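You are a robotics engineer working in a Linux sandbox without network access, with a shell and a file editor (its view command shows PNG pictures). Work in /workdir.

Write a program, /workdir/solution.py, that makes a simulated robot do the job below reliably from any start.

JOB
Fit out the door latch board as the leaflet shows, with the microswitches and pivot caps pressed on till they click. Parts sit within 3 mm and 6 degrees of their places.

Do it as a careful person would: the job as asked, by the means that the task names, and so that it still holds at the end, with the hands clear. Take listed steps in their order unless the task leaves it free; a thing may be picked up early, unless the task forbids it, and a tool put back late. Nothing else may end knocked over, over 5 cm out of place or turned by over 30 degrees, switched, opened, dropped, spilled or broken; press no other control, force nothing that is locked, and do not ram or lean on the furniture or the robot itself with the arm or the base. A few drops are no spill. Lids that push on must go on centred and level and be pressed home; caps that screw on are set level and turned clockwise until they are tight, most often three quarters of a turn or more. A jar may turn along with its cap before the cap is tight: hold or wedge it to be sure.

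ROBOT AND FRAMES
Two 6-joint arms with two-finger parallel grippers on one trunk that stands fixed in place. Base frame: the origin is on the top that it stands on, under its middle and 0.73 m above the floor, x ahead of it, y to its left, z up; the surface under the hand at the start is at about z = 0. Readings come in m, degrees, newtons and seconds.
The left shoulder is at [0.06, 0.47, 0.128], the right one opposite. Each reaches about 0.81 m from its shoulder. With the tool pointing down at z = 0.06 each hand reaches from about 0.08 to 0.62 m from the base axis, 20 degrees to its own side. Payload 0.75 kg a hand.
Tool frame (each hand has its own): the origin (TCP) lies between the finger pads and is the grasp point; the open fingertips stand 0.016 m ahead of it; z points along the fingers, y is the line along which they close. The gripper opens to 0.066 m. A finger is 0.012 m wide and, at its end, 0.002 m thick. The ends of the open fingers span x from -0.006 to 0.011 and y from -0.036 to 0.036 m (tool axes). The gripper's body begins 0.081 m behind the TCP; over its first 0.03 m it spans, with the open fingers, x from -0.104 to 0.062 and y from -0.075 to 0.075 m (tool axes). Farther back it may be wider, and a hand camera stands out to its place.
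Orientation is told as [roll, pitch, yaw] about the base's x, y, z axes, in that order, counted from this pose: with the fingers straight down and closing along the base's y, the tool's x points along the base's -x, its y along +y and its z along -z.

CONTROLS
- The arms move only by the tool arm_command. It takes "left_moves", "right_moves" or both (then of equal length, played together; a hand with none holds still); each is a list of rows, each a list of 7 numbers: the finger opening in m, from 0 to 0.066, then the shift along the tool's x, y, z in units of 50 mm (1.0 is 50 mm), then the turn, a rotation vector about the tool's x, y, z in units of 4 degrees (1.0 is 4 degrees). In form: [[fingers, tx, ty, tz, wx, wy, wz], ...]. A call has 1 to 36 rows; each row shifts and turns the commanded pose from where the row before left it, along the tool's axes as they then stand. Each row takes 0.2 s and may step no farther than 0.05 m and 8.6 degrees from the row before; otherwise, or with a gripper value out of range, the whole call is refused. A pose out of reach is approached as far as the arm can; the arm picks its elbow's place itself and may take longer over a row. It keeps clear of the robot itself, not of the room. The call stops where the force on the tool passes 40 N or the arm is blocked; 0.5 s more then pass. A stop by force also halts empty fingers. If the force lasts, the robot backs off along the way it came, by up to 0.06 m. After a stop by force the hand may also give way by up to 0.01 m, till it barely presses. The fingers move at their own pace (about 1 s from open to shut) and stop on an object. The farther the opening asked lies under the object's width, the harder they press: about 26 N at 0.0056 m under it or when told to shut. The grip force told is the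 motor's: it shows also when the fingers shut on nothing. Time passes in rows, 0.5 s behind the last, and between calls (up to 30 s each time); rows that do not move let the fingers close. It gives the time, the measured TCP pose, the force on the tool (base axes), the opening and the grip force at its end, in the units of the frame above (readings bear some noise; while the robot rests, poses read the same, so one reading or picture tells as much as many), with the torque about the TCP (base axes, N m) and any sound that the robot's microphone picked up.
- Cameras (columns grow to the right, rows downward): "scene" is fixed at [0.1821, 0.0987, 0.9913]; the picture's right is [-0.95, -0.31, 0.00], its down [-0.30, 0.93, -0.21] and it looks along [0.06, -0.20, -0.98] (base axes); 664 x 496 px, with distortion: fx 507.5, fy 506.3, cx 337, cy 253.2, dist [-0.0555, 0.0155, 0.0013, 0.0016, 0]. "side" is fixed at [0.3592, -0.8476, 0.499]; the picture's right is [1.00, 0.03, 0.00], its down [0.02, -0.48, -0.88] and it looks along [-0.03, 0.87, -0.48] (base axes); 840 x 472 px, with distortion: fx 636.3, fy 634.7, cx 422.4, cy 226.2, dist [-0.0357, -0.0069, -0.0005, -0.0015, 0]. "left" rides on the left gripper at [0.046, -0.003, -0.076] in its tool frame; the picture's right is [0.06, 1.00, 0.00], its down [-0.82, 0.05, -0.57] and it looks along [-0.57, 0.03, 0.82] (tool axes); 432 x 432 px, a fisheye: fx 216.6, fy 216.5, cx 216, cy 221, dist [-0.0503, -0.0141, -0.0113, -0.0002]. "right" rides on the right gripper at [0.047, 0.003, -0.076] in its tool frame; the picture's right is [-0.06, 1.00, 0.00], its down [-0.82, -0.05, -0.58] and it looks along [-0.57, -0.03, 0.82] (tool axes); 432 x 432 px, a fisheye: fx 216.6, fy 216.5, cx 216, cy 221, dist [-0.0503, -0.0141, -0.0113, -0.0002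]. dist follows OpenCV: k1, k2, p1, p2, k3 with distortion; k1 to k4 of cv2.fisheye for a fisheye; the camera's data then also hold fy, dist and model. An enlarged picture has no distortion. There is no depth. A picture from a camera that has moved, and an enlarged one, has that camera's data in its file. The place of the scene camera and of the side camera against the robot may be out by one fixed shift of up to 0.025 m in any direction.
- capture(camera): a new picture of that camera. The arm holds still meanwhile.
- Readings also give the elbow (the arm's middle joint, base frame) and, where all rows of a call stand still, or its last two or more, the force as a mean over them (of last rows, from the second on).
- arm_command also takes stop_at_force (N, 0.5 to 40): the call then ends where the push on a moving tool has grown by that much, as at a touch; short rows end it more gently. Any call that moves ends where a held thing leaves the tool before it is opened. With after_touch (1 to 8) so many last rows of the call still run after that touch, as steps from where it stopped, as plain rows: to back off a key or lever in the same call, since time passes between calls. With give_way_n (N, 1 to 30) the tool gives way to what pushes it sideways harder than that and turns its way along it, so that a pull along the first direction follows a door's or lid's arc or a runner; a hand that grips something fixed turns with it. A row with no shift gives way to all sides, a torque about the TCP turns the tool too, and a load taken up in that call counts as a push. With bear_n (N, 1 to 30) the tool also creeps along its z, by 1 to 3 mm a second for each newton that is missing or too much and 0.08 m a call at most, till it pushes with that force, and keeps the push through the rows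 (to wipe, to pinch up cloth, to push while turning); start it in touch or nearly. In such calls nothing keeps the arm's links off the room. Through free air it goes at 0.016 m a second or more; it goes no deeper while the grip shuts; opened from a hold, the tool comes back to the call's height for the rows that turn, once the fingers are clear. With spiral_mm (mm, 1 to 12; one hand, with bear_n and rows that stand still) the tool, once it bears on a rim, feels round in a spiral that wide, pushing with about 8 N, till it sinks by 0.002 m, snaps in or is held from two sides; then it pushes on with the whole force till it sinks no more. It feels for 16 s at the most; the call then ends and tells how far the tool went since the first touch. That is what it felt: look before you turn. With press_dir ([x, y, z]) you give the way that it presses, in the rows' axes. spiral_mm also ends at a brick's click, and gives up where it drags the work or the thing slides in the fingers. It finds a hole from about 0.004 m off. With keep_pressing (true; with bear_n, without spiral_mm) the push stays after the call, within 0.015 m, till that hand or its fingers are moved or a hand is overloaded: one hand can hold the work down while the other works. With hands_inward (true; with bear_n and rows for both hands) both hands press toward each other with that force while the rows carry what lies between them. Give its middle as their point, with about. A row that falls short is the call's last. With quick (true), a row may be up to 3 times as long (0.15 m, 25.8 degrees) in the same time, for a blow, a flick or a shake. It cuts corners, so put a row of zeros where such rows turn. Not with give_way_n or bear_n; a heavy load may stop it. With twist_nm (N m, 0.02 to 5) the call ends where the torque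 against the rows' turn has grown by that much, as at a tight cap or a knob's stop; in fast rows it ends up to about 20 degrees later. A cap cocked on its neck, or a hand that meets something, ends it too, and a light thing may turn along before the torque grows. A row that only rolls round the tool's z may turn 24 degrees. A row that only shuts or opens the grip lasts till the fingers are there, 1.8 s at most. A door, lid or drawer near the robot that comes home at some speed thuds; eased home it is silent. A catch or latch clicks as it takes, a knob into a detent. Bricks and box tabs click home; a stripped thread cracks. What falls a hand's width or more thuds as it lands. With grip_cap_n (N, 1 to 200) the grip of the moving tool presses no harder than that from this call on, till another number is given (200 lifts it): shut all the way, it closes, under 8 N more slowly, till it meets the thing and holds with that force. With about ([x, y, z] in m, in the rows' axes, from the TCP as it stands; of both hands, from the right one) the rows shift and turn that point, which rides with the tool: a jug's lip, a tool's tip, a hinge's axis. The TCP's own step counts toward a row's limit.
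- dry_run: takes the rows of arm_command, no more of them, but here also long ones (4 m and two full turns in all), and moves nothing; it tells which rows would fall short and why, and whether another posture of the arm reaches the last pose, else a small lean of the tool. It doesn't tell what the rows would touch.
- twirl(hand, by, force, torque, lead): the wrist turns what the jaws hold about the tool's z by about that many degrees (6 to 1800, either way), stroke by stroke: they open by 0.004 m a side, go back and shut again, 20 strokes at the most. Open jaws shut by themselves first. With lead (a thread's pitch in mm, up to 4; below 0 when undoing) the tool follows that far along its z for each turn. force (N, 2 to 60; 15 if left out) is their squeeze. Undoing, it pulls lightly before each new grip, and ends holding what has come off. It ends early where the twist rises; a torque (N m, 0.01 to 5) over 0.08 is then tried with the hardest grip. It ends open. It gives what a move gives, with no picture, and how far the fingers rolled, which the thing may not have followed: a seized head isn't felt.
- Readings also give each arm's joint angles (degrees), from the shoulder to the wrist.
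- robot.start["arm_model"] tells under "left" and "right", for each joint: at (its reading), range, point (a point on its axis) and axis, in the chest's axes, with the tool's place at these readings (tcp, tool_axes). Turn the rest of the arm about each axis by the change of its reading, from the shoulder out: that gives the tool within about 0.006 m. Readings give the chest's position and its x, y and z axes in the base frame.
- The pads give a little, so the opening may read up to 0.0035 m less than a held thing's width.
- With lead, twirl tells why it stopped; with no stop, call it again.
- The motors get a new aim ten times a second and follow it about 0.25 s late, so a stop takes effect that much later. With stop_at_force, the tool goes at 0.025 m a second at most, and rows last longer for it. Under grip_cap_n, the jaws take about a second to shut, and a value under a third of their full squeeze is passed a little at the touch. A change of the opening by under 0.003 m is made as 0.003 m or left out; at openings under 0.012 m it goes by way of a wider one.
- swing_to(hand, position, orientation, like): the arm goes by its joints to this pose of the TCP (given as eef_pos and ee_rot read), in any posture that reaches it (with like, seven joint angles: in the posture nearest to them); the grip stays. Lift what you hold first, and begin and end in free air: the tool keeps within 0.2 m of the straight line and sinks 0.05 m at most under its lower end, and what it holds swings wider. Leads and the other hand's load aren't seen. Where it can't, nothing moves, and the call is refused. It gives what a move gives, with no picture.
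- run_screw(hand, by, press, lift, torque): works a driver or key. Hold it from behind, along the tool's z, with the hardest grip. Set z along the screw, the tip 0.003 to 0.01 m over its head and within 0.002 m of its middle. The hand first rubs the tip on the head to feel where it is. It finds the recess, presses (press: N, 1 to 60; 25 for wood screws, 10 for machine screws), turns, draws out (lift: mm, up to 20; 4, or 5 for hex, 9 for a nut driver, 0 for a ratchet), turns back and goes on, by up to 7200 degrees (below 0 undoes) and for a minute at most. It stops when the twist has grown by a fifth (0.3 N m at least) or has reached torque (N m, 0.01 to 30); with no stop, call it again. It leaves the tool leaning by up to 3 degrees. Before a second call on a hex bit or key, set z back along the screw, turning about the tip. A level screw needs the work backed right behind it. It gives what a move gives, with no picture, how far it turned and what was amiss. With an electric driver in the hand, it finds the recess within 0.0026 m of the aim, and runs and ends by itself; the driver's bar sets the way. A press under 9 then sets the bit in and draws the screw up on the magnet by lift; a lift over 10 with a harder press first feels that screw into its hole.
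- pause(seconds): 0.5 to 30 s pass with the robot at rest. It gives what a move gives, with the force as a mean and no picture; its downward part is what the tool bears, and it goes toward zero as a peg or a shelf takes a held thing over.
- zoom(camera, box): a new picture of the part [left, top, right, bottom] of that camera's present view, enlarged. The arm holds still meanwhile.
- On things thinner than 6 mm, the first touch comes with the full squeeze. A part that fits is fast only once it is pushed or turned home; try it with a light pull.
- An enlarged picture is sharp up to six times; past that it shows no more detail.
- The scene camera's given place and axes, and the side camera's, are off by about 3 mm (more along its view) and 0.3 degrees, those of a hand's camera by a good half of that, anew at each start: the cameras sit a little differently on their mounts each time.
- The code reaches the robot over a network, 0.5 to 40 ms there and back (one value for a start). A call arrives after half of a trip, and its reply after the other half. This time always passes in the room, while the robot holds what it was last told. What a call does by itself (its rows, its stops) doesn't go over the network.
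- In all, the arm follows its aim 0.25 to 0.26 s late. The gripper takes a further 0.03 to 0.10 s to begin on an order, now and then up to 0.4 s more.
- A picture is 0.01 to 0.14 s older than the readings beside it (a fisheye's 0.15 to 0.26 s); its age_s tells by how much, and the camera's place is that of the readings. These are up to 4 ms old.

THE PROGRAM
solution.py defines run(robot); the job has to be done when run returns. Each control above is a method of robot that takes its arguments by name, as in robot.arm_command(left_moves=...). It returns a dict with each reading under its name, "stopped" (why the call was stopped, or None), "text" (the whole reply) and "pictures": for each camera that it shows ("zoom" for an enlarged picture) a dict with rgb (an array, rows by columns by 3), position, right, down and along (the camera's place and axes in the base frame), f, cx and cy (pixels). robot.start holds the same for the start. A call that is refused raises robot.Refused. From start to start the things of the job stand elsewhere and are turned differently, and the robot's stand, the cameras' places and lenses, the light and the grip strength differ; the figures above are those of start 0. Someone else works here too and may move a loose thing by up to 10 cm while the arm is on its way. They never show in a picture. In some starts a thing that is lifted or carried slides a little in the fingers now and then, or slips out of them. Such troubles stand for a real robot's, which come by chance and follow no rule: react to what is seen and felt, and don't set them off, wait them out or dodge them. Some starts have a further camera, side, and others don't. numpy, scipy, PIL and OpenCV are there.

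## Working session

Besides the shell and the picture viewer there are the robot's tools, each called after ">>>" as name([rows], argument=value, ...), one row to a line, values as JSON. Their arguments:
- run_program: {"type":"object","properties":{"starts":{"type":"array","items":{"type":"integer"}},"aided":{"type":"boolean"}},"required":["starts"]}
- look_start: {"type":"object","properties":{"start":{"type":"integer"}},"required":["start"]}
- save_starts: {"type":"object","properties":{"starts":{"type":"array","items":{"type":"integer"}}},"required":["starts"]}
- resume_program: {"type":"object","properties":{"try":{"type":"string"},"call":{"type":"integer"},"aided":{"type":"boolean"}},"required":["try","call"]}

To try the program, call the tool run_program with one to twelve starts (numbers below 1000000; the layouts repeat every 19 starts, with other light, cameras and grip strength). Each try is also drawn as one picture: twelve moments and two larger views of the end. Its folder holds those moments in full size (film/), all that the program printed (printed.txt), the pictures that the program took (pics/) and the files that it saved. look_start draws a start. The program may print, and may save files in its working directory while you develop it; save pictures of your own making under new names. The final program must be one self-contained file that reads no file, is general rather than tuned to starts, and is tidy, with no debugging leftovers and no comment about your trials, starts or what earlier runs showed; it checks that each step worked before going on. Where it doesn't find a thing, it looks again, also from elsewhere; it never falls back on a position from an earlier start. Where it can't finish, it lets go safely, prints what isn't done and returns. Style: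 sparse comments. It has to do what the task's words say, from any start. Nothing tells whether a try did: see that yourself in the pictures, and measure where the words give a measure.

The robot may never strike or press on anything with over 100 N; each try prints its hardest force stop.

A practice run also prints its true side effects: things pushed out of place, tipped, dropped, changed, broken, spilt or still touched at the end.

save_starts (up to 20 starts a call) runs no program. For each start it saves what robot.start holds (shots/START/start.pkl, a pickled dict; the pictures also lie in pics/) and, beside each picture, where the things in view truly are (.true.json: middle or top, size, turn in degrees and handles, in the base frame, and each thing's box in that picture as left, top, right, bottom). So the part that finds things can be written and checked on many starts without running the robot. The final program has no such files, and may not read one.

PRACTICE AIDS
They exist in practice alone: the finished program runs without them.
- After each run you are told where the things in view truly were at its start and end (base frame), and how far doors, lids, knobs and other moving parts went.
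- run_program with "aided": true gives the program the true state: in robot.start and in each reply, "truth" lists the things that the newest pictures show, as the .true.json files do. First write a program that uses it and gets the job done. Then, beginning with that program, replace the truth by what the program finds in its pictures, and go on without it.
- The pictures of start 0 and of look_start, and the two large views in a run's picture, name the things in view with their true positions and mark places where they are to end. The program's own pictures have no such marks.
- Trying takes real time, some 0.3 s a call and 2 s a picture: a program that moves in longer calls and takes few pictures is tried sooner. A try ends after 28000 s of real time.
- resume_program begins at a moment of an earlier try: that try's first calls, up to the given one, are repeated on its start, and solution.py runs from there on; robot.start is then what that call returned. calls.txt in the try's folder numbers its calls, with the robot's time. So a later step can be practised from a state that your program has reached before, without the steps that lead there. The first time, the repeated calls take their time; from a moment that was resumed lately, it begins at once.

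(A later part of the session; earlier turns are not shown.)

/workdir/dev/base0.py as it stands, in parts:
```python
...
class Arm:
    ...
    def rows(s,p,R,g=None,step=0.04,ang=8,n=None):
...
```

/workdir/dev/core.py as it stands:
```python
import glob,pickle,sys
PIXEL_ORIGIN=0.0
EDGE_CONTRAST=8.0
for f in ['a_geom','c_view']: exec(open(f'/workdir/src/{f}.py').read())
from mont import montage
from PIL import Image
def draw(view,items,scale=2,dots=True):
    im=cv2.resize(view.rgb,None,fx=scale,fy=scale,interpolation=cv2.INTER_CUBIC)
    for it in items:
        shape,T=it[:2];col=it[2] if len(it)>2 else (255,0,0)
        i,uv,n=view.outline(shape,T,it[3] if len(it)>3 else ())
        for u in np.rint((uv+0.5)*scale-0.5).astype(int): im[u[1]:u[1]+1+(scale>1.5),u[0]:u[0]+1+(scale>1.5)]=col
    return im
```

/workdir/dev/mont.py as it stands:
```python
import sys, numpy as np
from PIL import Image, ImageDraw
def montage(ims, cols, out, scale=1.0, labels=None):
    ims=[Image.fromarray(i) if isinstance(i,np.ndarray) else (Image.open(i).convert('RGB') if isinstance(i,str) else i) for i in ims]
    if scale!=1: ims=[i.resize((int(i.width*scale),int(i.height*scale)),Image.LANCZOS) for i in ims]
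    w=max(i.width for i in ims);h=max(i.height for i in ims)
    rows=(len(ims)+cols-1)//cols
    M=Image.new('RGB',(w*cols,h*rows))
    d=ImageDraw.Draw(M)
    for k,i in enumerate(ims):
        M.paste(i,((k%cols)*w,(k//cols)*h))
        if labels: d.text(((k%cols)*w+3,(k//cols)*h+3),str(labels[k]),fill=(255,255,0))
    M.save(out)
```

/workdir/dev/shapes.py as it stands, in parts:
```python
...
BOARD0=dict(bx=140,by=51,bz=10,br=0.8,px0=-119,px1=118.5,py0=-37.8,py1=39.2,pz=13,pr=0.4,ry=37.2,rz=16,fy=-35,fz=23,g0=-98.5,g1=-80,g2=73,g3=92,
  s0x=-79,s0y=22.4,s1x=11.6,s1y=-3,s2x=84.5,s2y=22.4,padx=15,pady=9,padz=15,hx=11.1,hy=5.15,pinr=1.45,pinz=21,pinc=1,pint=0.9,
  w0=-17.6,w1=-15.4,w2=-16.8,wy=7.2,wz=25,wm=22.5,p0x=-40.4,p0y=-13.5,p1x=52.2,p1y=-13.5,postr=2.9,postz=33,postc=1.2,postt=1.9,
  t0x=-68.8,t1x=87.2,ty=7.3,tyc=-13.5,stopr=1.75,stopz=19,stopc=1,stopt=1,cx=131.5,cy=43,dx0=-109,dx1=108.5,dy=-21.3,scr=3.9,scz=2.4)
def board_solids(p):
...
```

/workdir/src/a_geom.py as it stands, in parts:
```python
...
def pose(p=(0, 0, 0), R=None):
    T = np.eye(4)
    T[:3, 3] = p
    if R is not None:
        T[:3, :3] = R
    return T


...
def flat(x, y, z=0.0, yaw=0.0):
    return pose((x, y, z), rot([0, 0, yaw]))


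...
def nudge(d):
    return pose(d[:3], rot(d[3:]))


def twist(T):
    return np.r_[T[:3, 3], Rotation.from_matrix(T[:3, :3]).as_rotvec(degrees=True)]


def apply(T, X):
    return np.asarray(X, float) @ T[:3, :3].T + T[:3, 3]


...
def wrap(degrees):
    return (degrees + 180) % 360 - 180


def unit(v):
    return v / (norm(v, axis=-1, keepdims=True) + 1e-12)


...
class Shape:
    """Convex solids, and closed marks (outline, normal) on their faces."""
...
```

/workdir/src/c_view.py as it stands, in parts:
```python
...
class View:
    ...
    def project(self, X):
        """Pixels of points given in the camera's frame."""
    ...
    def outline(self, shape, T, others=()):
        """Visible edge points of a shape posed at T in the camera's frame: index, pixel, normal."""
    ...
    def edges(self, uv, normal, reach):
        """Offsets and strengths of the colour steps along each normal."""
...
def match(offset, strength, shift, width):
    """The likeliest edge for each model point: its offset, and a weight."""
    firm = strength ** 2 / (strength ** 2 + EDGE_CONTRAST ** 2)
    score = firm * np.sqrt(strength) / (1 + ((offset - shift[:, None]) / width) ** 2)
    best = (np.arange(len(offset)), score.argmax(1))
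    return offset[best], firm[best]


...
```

View /workdir/v/a.png

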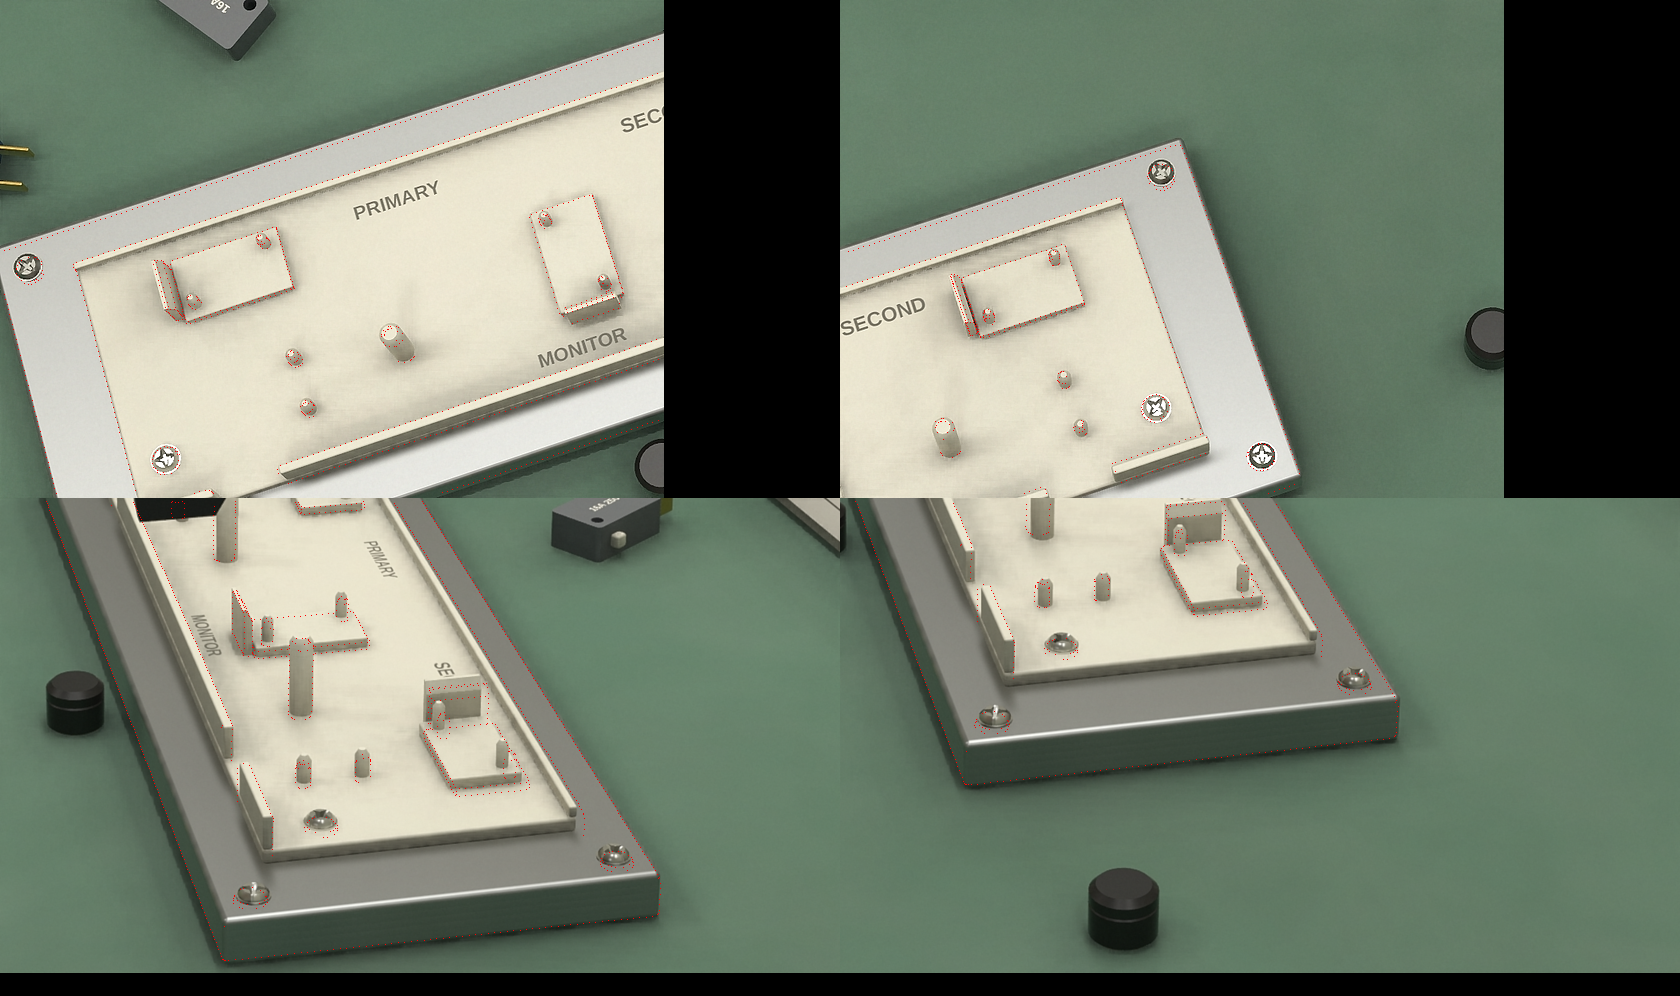

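```bash
cd /workdir; cat > dev/ba.py <<'EOF'
from shapes import *
def verts(fn,p):
    S,M=fn(p);return np.vstack(list(S)+[m for m,_ in M])
def block_dark(v,th=60):
    m=(cv2.GaussianBlur(v.rgb,(0,0),1.5).max(2)<th).astype(np.uint8)
    m=cv2.morphologyEx(m,cv2.MORPH_OPEN,np.ones((7,7),np.uint8))
    n,lab=cv2.connectedComponents(m)
    ids=set(np.r_[lab[0],lab[-1],lab[:,0],lab[:,-1]])-{0}
    v.blocked=cv2.dilate(np.isin(lab,list(ids)).astype(np.uint8),np.ones((11,11),np.uint8))>0
def ba(fn,p,groups,fixed,reaches,spacing=1.0,prior=0.5,origin=False,verbose=True):
    """groups: list of dict(views,T,spread)"""
    p=dict(p);keys=[k for k in p if k not in fixed];n=len(keys)+2
    for reach in reaches:
        sh=Shape(*fn(p),spacing=spacing);V0=sh.vertices
        dV=np.array([(verts(fn,{**p,k:p[k]+0.01})-V0)/0.01 for k in keys])
        N=n+6*len(groups);H=np.zeros((N,N));b=np.zeros(N);tot=0;good=0;ss=0
        H[np.arange(n),np.arange(n)]=1/prior**2
        if not origin: H[n-2,n-2]=H[n-1,n-1]=1e12
        for gi,g in enumerate(groups):
            T=g['T'];sl=np.r_[np.arange(n),n+6*gi+np.arange(6)]
            H[sl[-6:],sl[-6:]]+=1/np.array(g.get('spread',[5,5,5,2,2,2]))**2
            for v in g['views']:
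                i,uv,nr=v.outline(sh,T,g.get('others',()))
                if len(i)<5: continue
                P=sh.points[i];off,st=v.edges(uv,nr,reach);w=max(reach/3,0.7)
                hit,firm=match(off,st,np.zeros(len(i)),w)
                def shift(T,P): return ((v.project(apply(T,P))-uv)*nr).sum(1)/0.01
                Jp=np.array([shift(T@nudge(d),P) for d in 0.01*np.eye(6)]).T
                Jx=Jp[:,:3]
                dP=dV[:,sh.ends[i,0]]*(1-sh.along[i])+dV[:,sh.ends[i,1]]*sh.along[i]
                J=np.c_[np.einsum('knj,nj->nk',dP,Jx),nr,Jp]
                wt=firm/(1+(hit/w)**2)**2/(2*w)**2
                H[np.ix_(sl,sl)]+=J.T@(J*wt[:,None]);b[sl]+=J.T@(wt*hit)
                tot+=len(i);good+=(firm*(abs(hit)<1)).sum();ss+=(firm*(abs(hit)<1)*hit**2).sum()
        d=np.linalg.solve(H,b);sd=np.sqrt(np.diag(np.linalg.inv(H)))
        for k,x in zip(keys,d): p[k]+=x
        for gi,g in enumerate(groups):
            g['T']=g['T']@nudge(d[n+6*gi:n+6*gi+6])
            for v in g['views']: v.c=v.c+d[n-2:n]
        if verbose: print(reach,round(good/tot,3),round(np.sqrt(ss/good),3),np.abs(d[:n]).max().round(3),d[n-2:n].round(3))
    print(' '.join(f'{k}={p[k]:.2f}({s:.2f})' for k,s in zip(keys,sd)))
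    return p
EOF
cat > dev/t2.py <<'EOF'
from ba import *
D=pickle.load(open('runs/005_start15/D.pkl','rb'));res=pickle.load(open('dev/res15.pkl','rb'))
G=[dict(views=[View(D[i]['pic']) for i in (8,9,10,11)],T=res[11]),dict(views=[View(D[i]['pic']) for i in (20,21,22,23)],T=res[21])]
for i in range(123,158,2):
    vs=[View(D[i-1]['pic']),View(D[i]['pic'])]
    for v in vs: block_dark(v)
    G.append(dict(views=vs,T=res[i-1]))
p=dict(BOARD0,bz=12,pz=15,rz=18,fz=25,padz=17,pinz=23,wz=29,wm=25,postz=35,stopz=21,py1=38.7,ry=36.7)
for g in G: g['T']=g['T']@flat(0,0,-2)
p=ba(board_solids,p,G,['bx'],[10]*6+[6]*8+[4]*8+[3]*8,spacing=1.0)
B=Shape(*board_solids(p),spacing=1.0)
pickle.dump((p,[g['T'] for g in G]),open('dev/board1.pkl','wb'))
montage([draw(G[1]['views'][1],[(B,G[1]['T'])],2)],1,'v/a.png')
montage([draw(G[k]['views'][1],[(B,G[k]['T'])],2) for k in (2,4,10,16)],2,'v/b.png')
EOF
python3 dev/t2.py | tail -8
```

```text
3 0.785 0.414 0.077 [-0. -0.]
3 0.786 0.414 0.069 [-0. -0.]
3 0.784 0.413 0.105 [-0. -0.]
3 0.786 0.412 0.03 [-0. -0.]
3 0.785 0.413 0.058 [-0. -0.]
3 0.784 0.413 0.079 [-0. -0.]
3 0.784 0.413 0.03 [-0. -0.]
by=51.45(0.03) bz=12.77(0.11) br=0.38(0.13) px0=-118.27(0.07) px1=118.24(0.05) py0=-38.12(0.04) py1=38.00(0.04) pz=17.03(0.07) pr=0.28(0.08) ry=36.77(0.18) rz=20.54(0.11) fy=-35.64(0.04) fz=25.84(0.10) g0=-97.68(0.10) g1=-79.26(0.11) g2=73.10(0.12) g3=91.64(0.17) s0x=-78.55(0.05) s0y=21.26(0.03) s1x=12.01(0.05) s1y=-3.87(0.03) s2x=84.42(0.04) s2y=21.23(0.03) padx=14.83(0.02) pady=8.83(0.01) padz=19.79(0.08) hx=11.06(0.02) hy=5.02(0.02) pinr=1.48(0.02) pinz=27.18(0.10) pinc=1.30(0.14) pint=0.71(0.04) w0=-18.16(0.03) w1=-15.26(0.04) w2=-17.01(0.03) wy=7.04(0.03) wz=30.24(0.08) wm=24.14(0.29) p0x=-40.32(0.07) p0y=-13.90(0.04) p1x=52.23(0.06) p1y=-13.94(0.04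) postr=2.94(0.02) postz=38.21(0.11) postc=1.37(0.15) postt=2.00(0.03) t0x=-68.46(0.07) t1x=87.44(0.06) ty=7.23(0.02) tyc=-13.94(0.03) stopr=1.79(0.02) stopz=24.10(0.13) stopc=1.68(0.17) stopt=0.76(0.05) cx=131.81(0.06) cy=43.41(0.06) dx0=-108.72(0.10) dx1=108.67(0.08) dy=-21.94(0.06) scr=3.44(0.03) scz=0.50(0.33)
```

View /workdir/v/a.png

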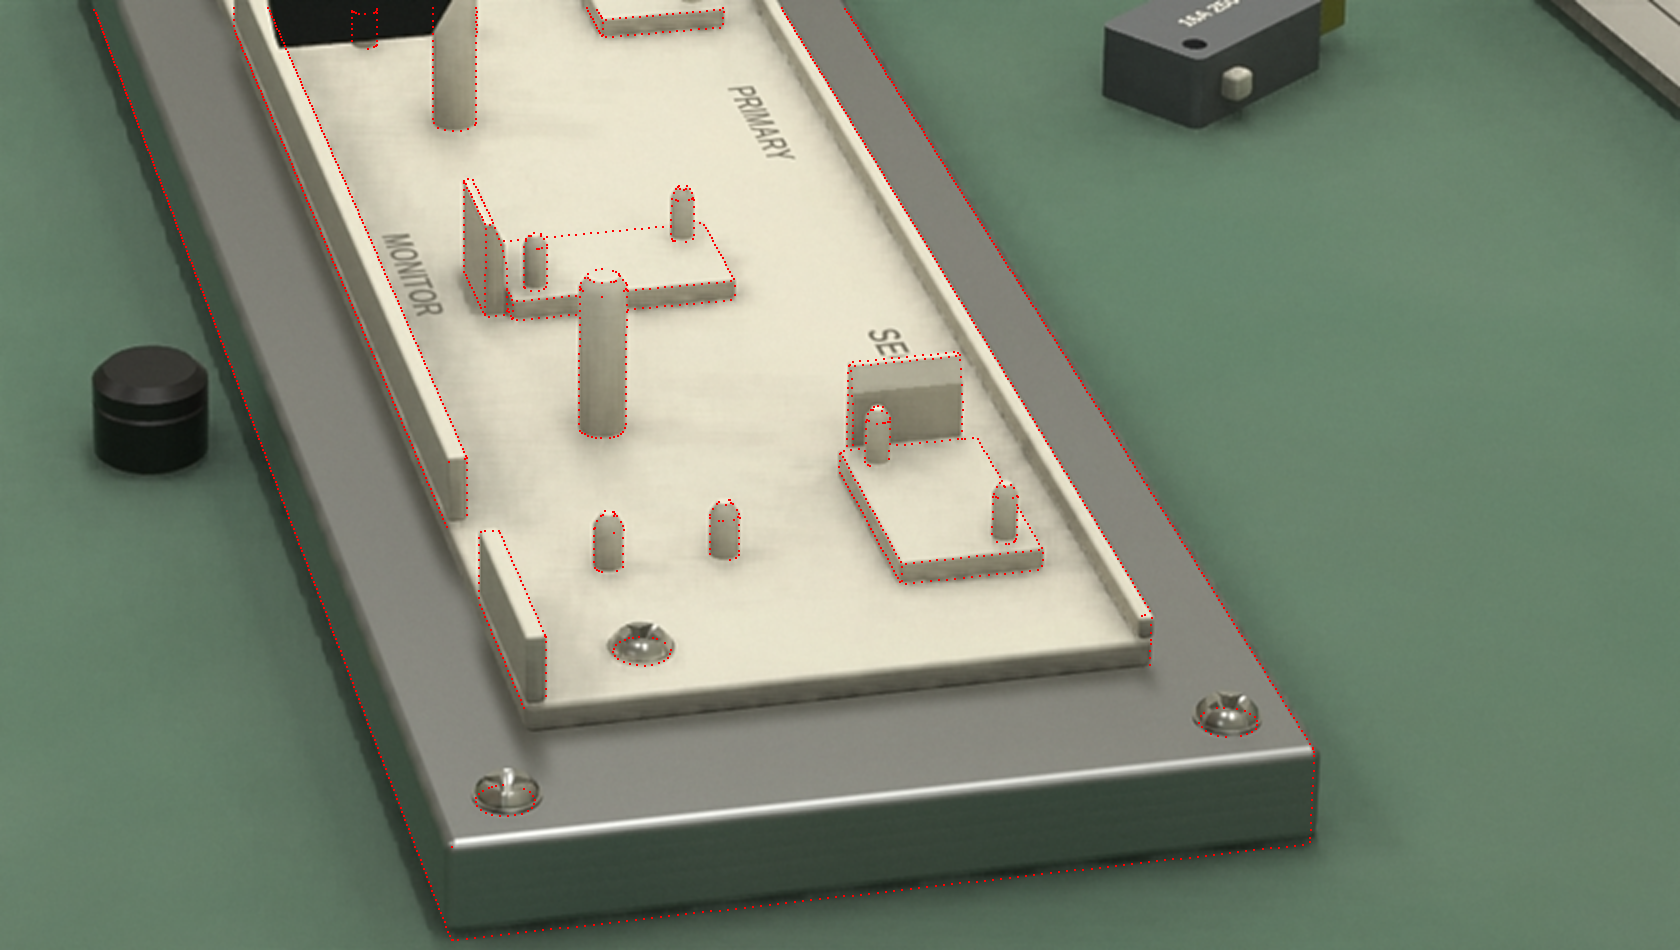

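```bash
cd /workdir; cat > dev/arm0.py <<'EOF'
from core import *
JOINTS=[0,1,3,4,5,6]
def read_pose(r,side):
    return pose(1000*np.array(r[side+'_eef_pos']),Rotation.from_euler('xyz',r[side+'_ee_rot'],degrees=True).as_matrix()@np.diag([-1.,1,-1]))
def down(x,y,z,yaw=0): return flat(x,y,z,yaw)@pose(R=np.diag([-1.,1,-1]))
class Kin:
    def __init__(s,start,side):
        m=start['arm_model'][side];chest=1000*np.array(start['chest position'])
        s.at=np.array(m['at'])[JOINTS];s.range=np.array(m['range'])[JOINTS]
        s.axes=unit(np.array(m['axis'])[JOINTS]);s.pts=1000*np.array(m['point'])[JOINTS]+chest
        u,_,vt=np.linalg.svd(np.array(m['tool_axes']).T);s.tool=pose(1000*np.array(m['tcp'])+chest,u@vt)
    def chain(s,q):
        T=np.eye(4);A=[];P=[]
        for R,a,p in zip(rot(s.axes*(q-s.at)[:,None]),s.axes,s.pts):
            A.append(T[:3,:3]@a);P.append(apply(T,p));T=T@pose(p-R@p,R)
        return T@s.tool,np.array(A),np.array(P)
    def fk(s,q): return s.chain(q)[0]
    def jac(s,q):
        T,A,P=s.chain(q);return T,np.vstack([np.radians(np.cross(A,T[:3,3]-P)).T,A.T])
    def ik(s,G,q):
        q=np.array(q,float)
        for _ in range(60):
            T,J=s.jac(q);e=np.r_[G[:3,3]-T[:3,3],twist(G@inv(T))[3:]]
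            if np.abs(e).max()<1e-4:
                q[5]=wrap(q[5]);return q if ((q>s.range[:,0])&(q<s.range[:,1])).all() and q[2]>13 else None
            d=np.linalg.solve(J.T@J+1e-4*np.eye(6),J.T@e);q+=d*min(1,15/np.abs(d).max())
class Arm(Kin):
    def __init__(s,robot,side):
        Kin.__init__(s,robot.start,side);s.robot=robot;s.side=side;s.take(robot.start);s.aim=s.q.copy();s.g=66;s.log=[]
    def take(s,r):
        s.r=r;s.T=read_pose(r,s.side);s.F=np.array(r[s.side+'_ft_force']);s.M=np.array(r[s.side+'_ft_torque']);q=np.array(r[s.side+'_joint angles'])[JOINTS]
        T,J=s.jac(q);e=np.r_[s.T[:3,3]-T[:3,3],twist(s.T@inv(T))[3:]];W=np.r_[[1/0.1]*3,[1/0.04]*3]
        s.q=q+np.linalg.lstsq(np.vstack([J*W[:,None],np.eye(6)/0.035]),np.r_[e*W,np.zeros(6)],rcond=None)[0];s.q0=q
        s.tau=J.T@np.r_[s.F*1e-3*57.3,s.M]
    def play(s,qs,g=None,**k):
        s.g=s.g if g is None else g;rows=[];T=s.fk(s.aim)
        for q in qs:
            N=s.fk(q);d=twist(inv(T)@N);rows.append([s.g/1000]+[float(x) for x in d/[50,50,50,4,4,4]]);T=N
        for i in range(0,len(rows),36):
            r=s.robot.arm_command(**{s.side+'_moves':rows[i:i+36]},**k)
            if r['stopped']: print('STOPPED',r['stopped']);break
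        s.aim=np.array(qs[-1]);s.take(r);return r
    def move(s,G,g=None,step=35,hold=0,**k):
        A=s.fk(s.aim);q1=s.ik(G,s.aim)
        if q1 is None: print('unreachable',twist(G));return None
        n=int(max(1,np.ceil(norm(G[:3,3]-A[:3,3])/step),np.ceil(abs(q1[5]-s.aim[5])/6),np.ceil(abs(q1[0]-s.aim[0])/4),np.ceil(norm(twist(inv(A)@G)[3:])/7)))
        for m in range(n,200):
            qs=[s.aim+(q1-s.aim)*(i+1)/m for i in range(m)]
            Ts=[s.fk(q) for q in [s.aim]+qs];d=np.array([twist(inv(a)@b) for a,b in zip(Ts,Ts[1:])])
            if norm(d[:,:3],axis=1).max()<45 and norm(d[:,3:],axis=1).max()<8: break
        return s.play(qs+[q1]*hold,g,**k)
    def show(s,tag=''):
        print(tag,'t',s.r['t'],'p',s.T[:3,3].round(1),'err',(s.T-s.fk(s.aim))[:3,3].round(1),'dq',(s.aim-s.q).round(2),'F',s.F,s.r['stopped'])
np.set_printoptions(suppress=True,linewidth=200)
EOF
cat > solution.py <<'EOF'
import sys; sys.path.insert(0,'/workdir/dev')
from arm0 import *
def run(robot):
    L=Arm(robot,'left');R=Arm(robot,'right')
    L.move(down(250,400,250));R.move(down(250,-400,250))
    out={}
    for a,y in ((L,40),(R,-120)):
        a.move(down(340,y,150));a.move(down(340,y,80));q0=a.aim.copy()
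        for j,(amp,st) in enumerate([(0.8,0.05),(1.2,0.05),(1.5,0.1),(2,0.1),(1.5,0.1),(2,0.2)]):
            path=np.r_[amp,np.arange(amp,-amp,-st*2),np.arange(-amp,amp,st)]
            log=[]
            for x in path:
                q=q0.copy();q[j]+=x;a.play([q]);log.append((a.aim.copy(),a.q.copy(),a.tau.copy(),a.T.copy()))
            out[a.side,j]=log;a.play([q0])
        a.move(down(340,y,150));a.move(down(250,400*np.sign(y),250))
    pickle.dump(out,open('fr.pkl','wb'))
    r=R.robot.arm_command(right_moves=[[0.066,-0.9,0,0,0,0,0]]*12);print(r['text'])
    R.take(r);r=R.robot.arm_command(right_moves=[[0.066,0.9,0,0,0,0,0]]*2);print(r['text'][:1200])
EOF
```

```text
(no output)
```

```bash
cd /workdir; sed -i 's/\[\[0.066,-0.9,0,0,0,0,0\]\]\*12/[[0.066,0,0,-0.9,0,0,0]]*9/; s/\[\[0.066,0.9,0,0,0,0,0\]\]\*2/[[0.066,0,0,0.9,0,0,0]]*2/' solution.py; tail -3 solution.py
```

```text
    pickle.dump(out,open('fr.pkl','wb'))
    r=R.robot.arm_command(right_moves=[[0.066,0,0,-0.9,0,0,0]]*9);print(r['text'])
    R.take(r);r=R.robot.arm_command(right_moves=[[0.066,0,0,0.9,0,0,0]]*2);print(r['text'][:1200])
```

>>> run_program(starts=[15])

```text
start 15: the program ran to its end; ended at 470 s after 636 calls; force stops 0; side effects: none; picture: runs/006_start15/film.png
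truly, at the start (base frame, m): orange latch lever middle [0.258, -0.278, 0.007], turned 157.0 degrees; yellow latch lever middle [0.231, -0.039, 0.007], turned -133.0 degrees; grey microswitch middle [0.467, 0.036, 0.006], turned 35.0 degrees; red microswitch middle [0.196, -0.122, 0.006], turned -101.0 degrees; blue microswitch middle [0.438, 0.114, 0.006], turned -114.0 degrees; pivot cap middle [0.293, -0.047, 0.006], turned -10.0 degrees; pivot cap middle [0.329, -0.232, 0.006], turned -93.0 degrees; fan wheel middle [0.374, 0.331, 0.024], turned -90.0 degrees; terminal cover middle [0.259, 0.34, 0.007], turned -90.0 degrees; leaflet middle [0.629, -0.059, 0.133], turned -83.0 degrees; diode carton middle [0.639, -0.39, 0.025], turned -99.0 degrees; orange thrust collar middle [0.259, 0.395, 0.004], turned -90.0 degrees; thumb nut middle [0.389, 0.43, 0.01], turned -90.0 degrees; fuse carton middle [0.639, 0.29, 0.018], turned -84.0 degrees; blue spacer middle [0.259, 0.44, 0.01], turned -90.0 degrees; gold bearing strap middle [0.324, 0.46, 0.006], turned -95.0 degrees
truly, at the end (base frame, m): orange latch lever middle [0.258, -0.278, 0.007], turned 157.0 degrees; yellow latch lever middle [0.231, -0.039, 0.007], turned -133.0 degrees; grey microswitch middle [0.467, 0.036, 0.006], turned 35.0 degrees; red microswitch middle [0.196, -0.122, 0.006], turned -101.0 degrees; blue microswitch middle [0.438, 0.114, 0.006], turned -114.0 degrees; pivot cap middle [0.293, -0.047, 0.006], turned -10.0 degrees; pivot cap middle [0.329, -0.232, 0.006], turned -93.0 degrees; blue spacer middle [0.259, 0.44, 0.01], turned -90.0 degrees; orange thrust collar middle [0.259, 0.395, 0.004], turned -90.0 degrees; terminal cover middle [0.259, 0.34, 0.007], turned -90.0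 degrees; blue spacer middle [0.259, 0.485, 0.01], turned -90.0 degrees; gold bearing strap middle [0.324, 0.46, 0.006], turned -95.0 degrees; fan wheel middle [0.374, 0.331, 0.024], turned -90.0 degrees; thumb nut middle [0.389, 0.43, 0.01], turned -90.0 degrees; thumb nut middle [0.389, 0.485, 0.01], turned -90.0 degrees; fan bracket middle [0.354, 0.61, 0.049], turned -90.0 degrees
t: 468.8
left_eef_pos: [0.2485, 0.4012, 0.2521]
left_ee_rot: [-1.1, -0.2, 0.0]
left_ft_force: [0.2, -0.7, 0.0]
left_ft_torque: [0.0, -0.01, -0.01]
left_finger_gap: 0.066
left_finger_force: 0.1
left_joint angles: [19.1, -30.1, 0.0, 113.5, 1.0, 96.2, 19.2]
left_elbow: [-0.034, 0.5022, 0.4171]
right_eef_pos: [0.2492, -0.4027, 0.4078]
right_ee_rot: [0.4, -0.2, 0.1]
right_ft_force: [-2.4, -0.4, -5.4]
right_ft_torque: [-0.02, -0.07, 0.02]
right_finger_gap: 0.066
right_finger_force: 0.0
right_joint angles: [19.3, -19.3, 0.0, 73.2, 0.3, 125.8, 19.3]
right_elbow: [0.0198, -0.4838, 0.4309]
right hand out of reach, approached as far as the arm can: row 4 (row 4: joint 5 at its end (1 is at the shoulder); short by 0.019 m and 0.0 degrees)
right joints allow a turn about the tool's z of: [150.0, -190.0]
chest position: [-0.0001, -0.0001, 0.1282]
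chest axes: [[1.0, 0.0, 0.0], [0.0, 1.0, 0.0], [0.0, 0.0, 1.0]]
t: 469.7
left_eef_pos: [0.2485, 0.4012, 0.2521]
left_ee_rot: [-1.1, -0.2, 0.0]
left_ft_force: [-0.7, 0.1, -0.3]
left_ft_torque: [-0.02, 0.01, 0.02]
left_finger_gap: 0.066
left_finger_force: 0.1
left_joint angles: [19.1, -30.2, 0.0, 113.5, 1.0, 96.2, 19.2]
left_elbow: [-0.034, 0.5022, 0.4171]
right_eef_pos: [0.2547, -0.4007, 0.323]
right_ee_rot: [0.4, -0.3, 0.0]
right_ft_force: [3.1, 1.8, 3.4]
right_ft_torque: [-0.03, 0.0, -0.03]
right_finger_gap: 0.066
right_finger_force: 0.1
right_joint angles: [19.3, -26.0, 0.0, 96.8, 0.3, 108.8, 19.3]
right_elbow: [-0.0141, -0.496, 0.4239]
right joints allow a turn about the tool's z of: [150.0, -190.0]
chest position: [-0.0001, -0.0001, 0.1282]
chest axes: [[1.0, 0.0, 0.0], [0.0, 1.0, 0.0], [0.0, 0.0, 1.0]]
```

```bash
cd /workdir; cat > dev/plot.py <<'EOF'
import cv2,numpy as np
COL=[(220,0,0),(0,140,0),(0,0,230),(200,130,0),(160,0,160),(0,150,150),(0,0,0)]
def plot(series,title='',size=(430,300),lines=True,xl=None,yl=None):
    W,H=size;im=np.full((H,W,3),255,np.uint8)
    X=np.concatenate([s[0] for s in series]);Y=np.concatenate([s[1] for s in series])
    x0,x1=xl or (X.min(),X.max()+1e-9);y0,y1=yl or (Y.min(),Y.max()+1e-9)
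    fx=lambda x:int(45+(x-x0)/(x1-x0)*(W-55));fy=lambda y:int(H-20-(y-y0)/(y1-y0)*(H-40))
    def ticks(a,b):
        st=10**np.floor(np.log10((b-a)/3));st*=[1,2,5,10][np.searchsorted([2.2,4.4,11],(b-a)/st/3)];return np.arange(np.ceil(a/st)*st,b,st)
    for t in ticks(x0,x1): cv2.line(im,(fx(t),20),(fx(t),H-20),(225,)*3);cv2.putText(im,f'{round(t,4):g}',(fx(t)-10,H-5),0,0.38,(0,0,0))
    for t in ticks(y0,y1): cv2.line(im,(45,fy(t)),(W-10,fy(t)),(225,)*3);cv2.putText(im,f'{round(t,4):g}',(2,fy(t)+4),0,0.38,(0,0,0))
    for k,(x,y) in enumerate(series):
        P=[(fx(a),fy(b)) for a,b in zip(x,y)]
        for p in P: cv2.circle(im,p,2,COL[k%7],-1)
        if lines:
            for a,b in zip(P,P[1:]): cv2.line(im,a,b,COL[k%7])
    cv2.putText(im,title,(50,13),0,0.45,(0,0,0));return im
EOF
python3 - <<'EOF'
import sys;sys.path.insert(0,'dev')
from arm0 import *
from plot import *
O=pickle.load(open('runs/006_start15/fr.pkl','rb'))
ims=[]
for (s,j),L in O.items():
    A=np.array([l[0] for l in L]);Q=np.array([l[1] for l in L]);tau=np.array([l[2] for l in L]);m=A[:,j].mean()
    ims.append(plot([(A[:,j]-m,Q[:,j]-m)],f'{s} joint {j}: q vs aim'))
    k=np.polyfit((A-Q)[:,j],tau[:,j],1);print(s,j,k.round(3),np.ptp(Q,axis=0).round(2))
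montage(ims,4,'v/a.png')
EOF
```

```text
left 0 [-0.281 -0.032] [1.14 0.33 0.38 0.31 0.68 0.34]
left 1 [-0.754  0.292] [0.23 1.41 1.18 0.35 1.36 0.31]
left 2 [-2.686  1.056] [0.1  0.37 2.46 0.15 1.08 0.05]
left 3 [-0.213 -0.007] [0.12 0.14 0.38 3.28 0.63 0.12]
left 4 [-1.408 -0.986] [0.06 0.06 0.49 0.19 3.3  0.04]
left 5 [-0.119 -0.002] [0.04 0.12 0.53 0.32 0.71 3.41]
right 0 [-0.491  0.004] [1.2  0.24 0.58 0.3  0.43 0.34]
right 1 [-0.781 -0.058] [0.3  1.34 0.61 0.23 0.76 0.22]
right 2 [-2.881  2.393] [0.07 0.32 2.57 0.16 0.86 0.04]
right 3 [-0.259  0.074] [0.12 0.13 0.64 3.9  0.59 0.06]
right 4 [-0.252 -0.518] [0.09 0.29 0.72 0.23 2.86 0.19]
right 5 [-0.149  0.009] [0.05 0.07 0.19 0.03 0.19 3.21]
```

View /workdir/v/a.png

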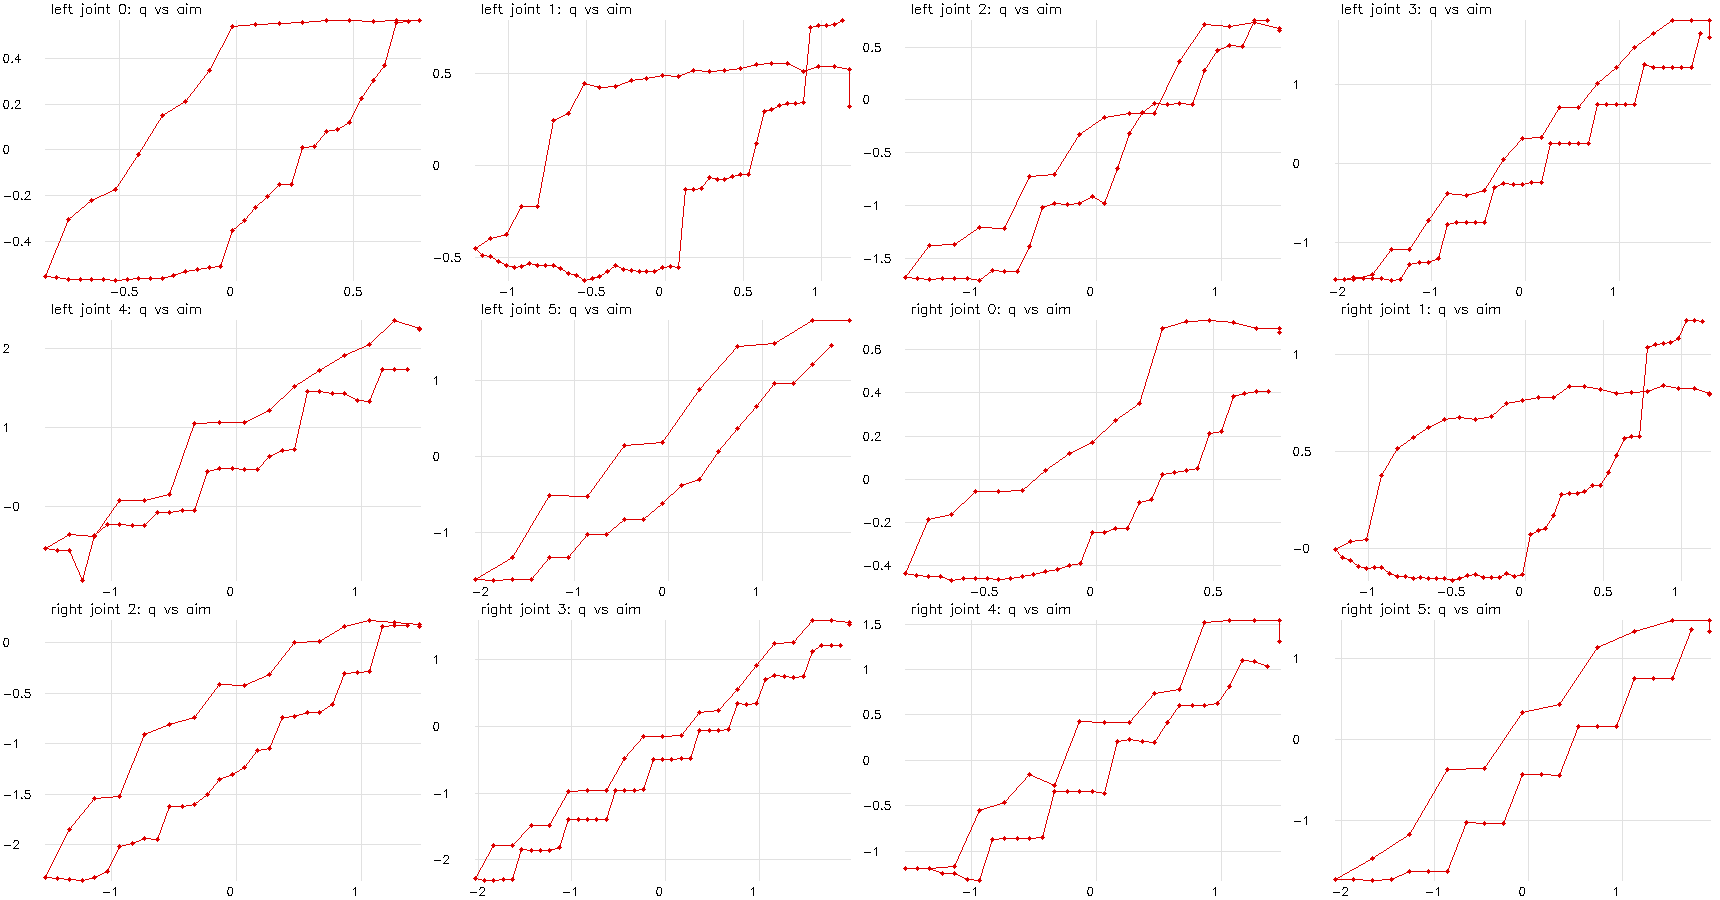

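```bash
cd /workdir; python3 - <<'EOF'
import sys;sys.path.insert(0,'dev')
from arm0 import *
O=pickle.load(open('runs/006_start15/fr.pkl','rb'))
K=Kin(pickle.load(open('shots/15/start.pkl','rb')),'right')
for key in [('right',3),('right',1)]:
    L=O[key];A=np.array([l[0] for l in L]);m=A.mean(0);print(key,m)
    for a,q,tau,T in L[-36:]:
        print(round((a-m)[key[1]],2),(q-m).round(2),'tau',tau.round(2),'err',(T-K.fk(a))[:3,3].round(1))
EOF
```

```text
('right', 3) [51.33439024 21.9166547  88.48225613  0.07060877 69.62754696 51.27465899]
-1.63 [-0.24  0.91 -1.1  -2.3   0.46 -0.06] tau [-0.36 -0.   -0.4  -0.17 -0.23  0.01] err [ 5.4  0.1 -1.7]
-1.53 [-0.25  0.91 -1.07 -1.84  0.48 -0.05] tau [-0.18  0.28 -0.16 -0.14 -0.29  0.01] err [ 4.4  0.6 -1.9]
-1.43 [-0.24  0.9  -1.08 -1.86  0.57 -0.04] tau [ 0.26 -0.11  0.02  0.09  0.   -0.02] err [ 4.4  0.2 -1.8]
-1.33 [-0.23  0.89 -1.07 -1.86  0.57 -0.04] tau [ 0.18  0.45  0.29  0.01  0.07 -0.02] err [ 4.6  0.  -1.7]
-1.23 [-0.23  0.89 -1.07 -1.86  0.57 -0.04] tau [ 0.26  0.45 -0.09  0.06 -0.22 -0.  ] err [ 4.8 -0.2 -1.7]
-1.13 [-0.24  0.9  -1.08 -1.81  0.57 -0.05] tau [-0.35 -0.07 -0.38 -0.23 -0.18 -0.03] err [ 5.1 -0.3 -1.7]
-1.03 [-0.25  0.92 -1.09 -1.39  0.65 -0.08] tau [-0.15  0.24  0.15 -0.11 -0.06 -0.01] err [ 4.2  0.1 -1.9]
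-0.93 [-0.25  0.91 -1.09 -1.39  0.66 -0.08] tau [-0.53  0.47  0.48 -0.24  0.09  0.02] err [ 4.5 -0.1 -1.8]
-0.83 [-0.25  0.91 -1.09 -1.39  0.66 -0.08] tau [ 0.18  0.7   0.37  0.05 -0.09  0.  ] err [ 4.8 -0.3 -1.8]
-0.73 [-0.25  0.91 -1.1  -1.39  0.66 -0.08] tau [ 0.12  0.06 -0.27  0.04 -0.2   0.02] err [ 5.  -0.4 -1.7]
-0.63 [-0.24  0.91 -1.1  -1.39  0.66 -0.07] tau [-0.36  0.17 -0.36 -0.22 -0.32 -0.04] err [ 5.2 -0.6 -1.7]
-0.53 [-0.23  0.9  -1.1  -0.95  0.65 -0.05] tau [-0.12  0.16 -0.17 -0.08 -0.18 -0.02] err [ 4.2  0.2 -1.7]
-0.43 [-0.23  0.91 -1.11 -0.96  0.64 -0.05] tau [ 0.05  0.05 -0.11 -0.03 -0.05 -0.05] err [ 4.6  0.1 -1.7]
-0.33 [-0.23  0.9  -1.08 -0.96  0.59 -0.05] tau [ 0.17 -0.02 -0.16  0.03 -0.07 -0.  ] err [ 4.8 -0.1 -1.7]
-0.23 [-0.22  0.9  -1.08 -0.95  0.59 -0.04] tau [-0.27  0.14 -0.5  -0.18 -0.38 -0.06] err [ 5.  -0.2 -1.7]
-0.13 [-0.23  0.89 -1.06 -0.49  0.58 -0.07] tau [-0.26 -0.3  -0.24 -0.15 -0.09  0.  ] err [ 4.   0.3 -1.8]
-0.03 [-0.23  0.89 -1.06 -0.49  0.58 -0.07] tau [ 0.35 -0.18 -0.63  0.13 -0.38  0.01] err [ 4.3  0.1 -1.8]
0.07 [-0.23  0.89 -1.06 -0.49  0.58 -0.07] tau [-0.01  0.05  0.16 -0.05  0.05 -0.03] err [ 4.6 -0.1 -1.8]
0.17 [-0.22  0.89 -1.06 -0.48  0.58 -0.07] tau [ 0.06 -0.49 -0.38 -0.04 -0.07 -0.04] err [ 4.7 -0.2 -1.8]
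0.27 [-0.22  0.89 -1.06 -0.48  0.58 -0.07] tau [-0.11  0.07 -0.   -0.08 -0.04 -0.06] err [ 5.  -0.4 -1.8]
0.37 [-0.18  0.88 -1.06 -0.06  0.57 -0.07] tau [ 0.24  0.02 -0.27  0.06 -0.22  0.  ] err [ 3.9  0.5 -1.7]
0.47 [-0.18  0.88 -1.06 -0.06  0.57 -0.07] tau [-0.67  0.18  0.08 -0.31 -0.06 -0.01] err [ 4.2  0.3 -1.7]
0.57 [-0.18  0.88 -1.06 -0.06  0.57 -0.07] tau [-0.67 -0.07 -0.01 -0.35  0.   -0.03] err [ 4.4  0.1 -1.7]
0.67 [-0.17  0.87 -1.07 -0.05  0.58 -0.07] tau [-0.28  0.11 -0.07 -0.2  -0.14 -0.03] err [ 4.6 -0.  -1.6]
0.77 [-0.18  0.87 -1.06  0.35  0.59 -0.05] tau [ 0.12  0.04 -0.27  0.08 -0.18  0.01] err [ 3.8  0.5 -1.6]
0.87 [-0.17  0.85 -1.05  0.33  0.57 -0.04] tau [-0.21  0.   -0.28 -0.06 -0.13 -0.01] err [ 4.2  0.4 -1.6]
0.97 [-0.17  0.85 -1.01  0.35  0.26 -0.04] tau [-0.15 -0.42 -1.45  0.01 -0.82  0.02] err [ 5.   1.  -1.7]
1.07 [-0.17  0.83 -1.    0.71  0.27 -0.05] tau [-0.25 -0.37 -1.41 -0.12 -0.84  0.02] err [ 4.3  1.3 -1.6]
1.17 [-0.16  0.83 -0.99  0.76  0.26 -0.06] tau [ 0.17 -0.07 -0.97  0.04 -0.67  0.01] err [ 4.4  1.2 -1.7]
1.27 [-0.16  0.84 -0.98  0.74  0.28 -0.05] tau [ 0.28 -0.35 -1.53  0.06 -0.91 -0.02] err [ 4.5  0.9 -1.8]
1.37 [-0.16  0.82 -0.93  0.74  0.25 -0.05] tau [-0.46 -0.3  -1.1  -0.23 -0.63  0.03] err [ 4.8  0.6 -2. ]
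1.47 [-0.15  0.82 -0.92  0.74  0.26 -0.05] tau [-0.28 -0.81 -1.84 -0.16 -0.93 -0.01] err [ 4.9  0.4 -2. ]
1.57 [-0.16  0.83 -0.89  1.13  0.26 -0.07] tau [-0.12  0.09 -0.93 -0.04 -0.73  0.03] err [ 4.1  0.8 -2.3]
1.67 [-0.16  0.82 -0.88  1.21  0.24 -0.08] tau [ 0.31 -0.54 -1.22  0.1  -0.62  0.  ] err [ 4.1  0.7 -2.3]
1.77 [-0.15  0.83 -0.87  1.21  0.24 -0.08] tau [-0.16  0.06 -0.96 -0.07 -0.72  0.03] err [ 4.3  0.5 -2.4]
1.87 [-0.15  0.83 -0.87  1.21  0.24 -0.08] tau [-0.07 -0.18 -0.89 -0.09 -0.53  0.01] err [ 4.5  0.3 -2.4]
('right', 1) [51.33439024 21.93309306 88.48225613  0.03782189 69.62754696 51.27465899]
-0.62 [-0.11 -0.16 -0.22 -0.23  0.16  0.04] tau [ 0.08  0.11 -0.4   0.01 -0.26  0.02] err [ 1.4 -0.8 -2.5]
-0.57 [-0.11 -0.16 -0.22 -0.23  0.16  0.04] tau [-0.06  0.03 -0.38 -0.04 -0.22  0.01] err [ 1.4 -0.7 -2.1]
-0.52 [-0.11 -0.16 -0.22 -0.23  0.16  0.04] tau [-0.21 -0.02 -0.48 -0.09 -0.29 -0.  ] err [ 1.4 -0.7 -1.7]
-0.47 [-0.11 -0.16 -0.19 -0.23  0.03  0.05] tau [ 0.36  0.02 -0.08  0.14 -0.    0.03] err [ 1.7 -0.4 -1.5]
-0.42 [-0.11 -0.16 -0.18 -0.22  0.32  0.04] tau [0.02 0.58 1.2  0.05 0.57 0.  ] err [ 1.  -1.2 -1.2]
-0.37 [-0.11 -0.14 -0.21 -0.22  0.33  0.04] tau [-0.05  0.02  0.85 -0.1   0.69 -0.03] err [ 1.1 -1.1 -0.7]
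-0.32 [-0.11 -0.14 -0.21 -0.23  0.15  0.04] tau [ 0.02 -0.26  0.05  0.03  0.2   0.01] err [ 1.5 -0.6 -0.3]
-0.27 [-0.11 -0.15 -0.24 -0.2   0.13  0.04] tau [ 0.26 -0.02  0.1   0.1   0.15  0.04] err [ 1.7 -0.4  0.2]
-0.22 [-0.11 -0.15 -0.2  -0.2   0.07  0.04] tau [ 0.09 -0.44 -0.3  -0.    0.03  0.03] err [ 1.7 -0.3  0.5]
-0.17 [-0.11 -0.15 -0.2  -0.2   0.07  0.04] tau [ 0.05  0.23  0.38 -0.02  0.22  0.02] err [ 1.7 -0.3  0.9]
-0.12 [-0.11 -0.13 -0.23 -0.21 -0.06  0.04] tau [ 0.18 -0.72 -0.63  0.08 -0.07  0.04] err [2.1 0.2 1.2]
-0.07 [-0.12 -0.15 -0.19 -0.21 -0.11  0.04] tau [ 0.33 -0.53 -0.39  0.14  0.01  0.01] err [2.2 0.2 1.6]
-0.02 [-0.12 -0.14 -0.19 -0.21 -0.12  0.04] tau [-0.07 -0.45 -0.55 -0.02 -0.13  0.02] err [2.2 0.2 1.9]
0.03 [-0.13  0.07 -0.22 -0.15  0.65  0.02] tau [-0.06  0.21  1.69 -0.09  1.09 -0.01] err [ 0.5 -1.8  0.8]
0.08 [-0.14  0.09 -0.19 -0.15  0.57  0.02] tau [-0.04  0.34  1.74 -0.04  1.21  0.05] err [ 0.7 -1.7  0.9]
0.13 [-0.14  0.1  -0.2  -0.15  0.56  0.02] tau [ 0.16  0.34  1.76 -0.02  1.18  0.01] err [ 0.8 -1.6  1.3]
0.18 [-0.14  0.17 -0.27 -0.15  0.59  0.02] tau [-0.07  0.01  1.45 -0.04  1.11  0.03] err [ 0.9 -1.5  1.5]
0.23 [-0.14  0.27 -0.29 -0.13  0.45  0.02] tau [0.45 0.03 1.05 0.14 0.81 0.01] err [ 1.1 -1.   1.1]
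0.28 [-0.14  0.28 -0.27 -0.13  0.39  0.02] tau [0.09 0.14 1.23 0.   0.92 0.01] err [ 1.3 -0.9  1.3]
0.33 [-0.15  0.28 -0.27 -0.11  0.39  0.05] tau [ 0.1   0.01  1.29 -0.    0.98  0.03] err [ 1.3 -0.9  1.7]
0.38 [-0.15  0.29 -0.28 -0.11  0.38  0.05] tau [-0.04  0.26  1.4  -0.02  0.93  0.03] err [ 1.4 -0.7  2.1]
0.43 [-0.16  0.32 -0.28 -0.12  0.36  0.05] tau [ 0.43 -0.06  0.87  0.2   0.67 -0.01] err [ 1.5 -0.7  2.2]
0.48 [-0.16  0.32 -0.28 -0.12  0.36  0.05] tau [-0.15 -0.3   0.75 -0.    0.71  0.03] err [ 1.6 -0.7  2.6]
0.53 [-0.16  0.39 -0.31 -0.12  0.34  0.05] tau [-0.13 -0.05  1.2  -0.    0.93  0.03] err [ 1.7 -0.5  2.6]
0.58 [-0.17  0.48 -0.38 -0.12  0.29  0.05] tau [-0.21  0.1   1.25 -0.03  0.91 -0.  ] err [ 2.  -0.2  2.7]
0.63 [-0.16  0.57 -0.34 -0.12  0.08  0.05] tau [-0.24 -0.12  0.9  -0.04  0.76  0.02] err [2.3 0.1 2.2]
0.68 [-0.16  0.58 -0.34 -0.12  0.08  0.05] tau [-0.   -0.27  0.52  0.03  0.54 -0.01] err [2.3 0.2 2.5]
0.73 [-0.16  0.58 -0.34 -0.12  0.08  0.05] tau [ 0.43 -0.57  0.42  0.24  0.61  0.02] err [2.3 0.2 2.9]
0.78 [-0.16  1.03 -0.39 -0.31  0.44  0.03] tau [0.33 0.6  2.13 0.19 1.23 0.01] err [ 2.  -1.1 -0.1]
0.83 [-0.16  1.05 -0.42 -0.34  0.43  0.04] tau [ 0.19  0.42  1.59  0.14  0.98 -0.03] err [ 2.2 -1.   0.3]
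0.88 [-0.15  1.05 -0.43 -0.33  0.42  0.04] tau [-0.37 -0.17  1.14 -0.08  0.93  0.01] err [ 2.2 -0.9  0.7]
0.93 [-0.16  1.06 -0.43 -0.34  0.42  0.04] tau [-0.19  0.3   1.37 -0.05  0.88  0.01] err [ 2.3 -0.8  1.1]
0.98 [-0.15  1.08 -0.47 -0.33  0.39  0.04] tau [ 0.13 -0.11  0.93  0.01  0.77 -0.09] err [ 2.5 -0.6  1.5]
1.03 [-0.15  1.18 -0.48 -0.31  0.26  0.04] tau [ 0.09 -0.04  1.2   0.06  0.95 -0.01] err [ 2.7 -0.2  1.2]
1.08 [-0.15  1.17 -0.49 -0.34  0.24  0.04] tau [-0.06  0.03  0.68  0.    0.55 -0.02] err [ 2.8 -0.1  1.6]
1.13 [-0.14  1.17 -0.46 -0.34  0.18  0.05] tau [-0.19 -0.57  0.14 -0.07  0.4  -0.02] err [2.9 0.  2. ]
```

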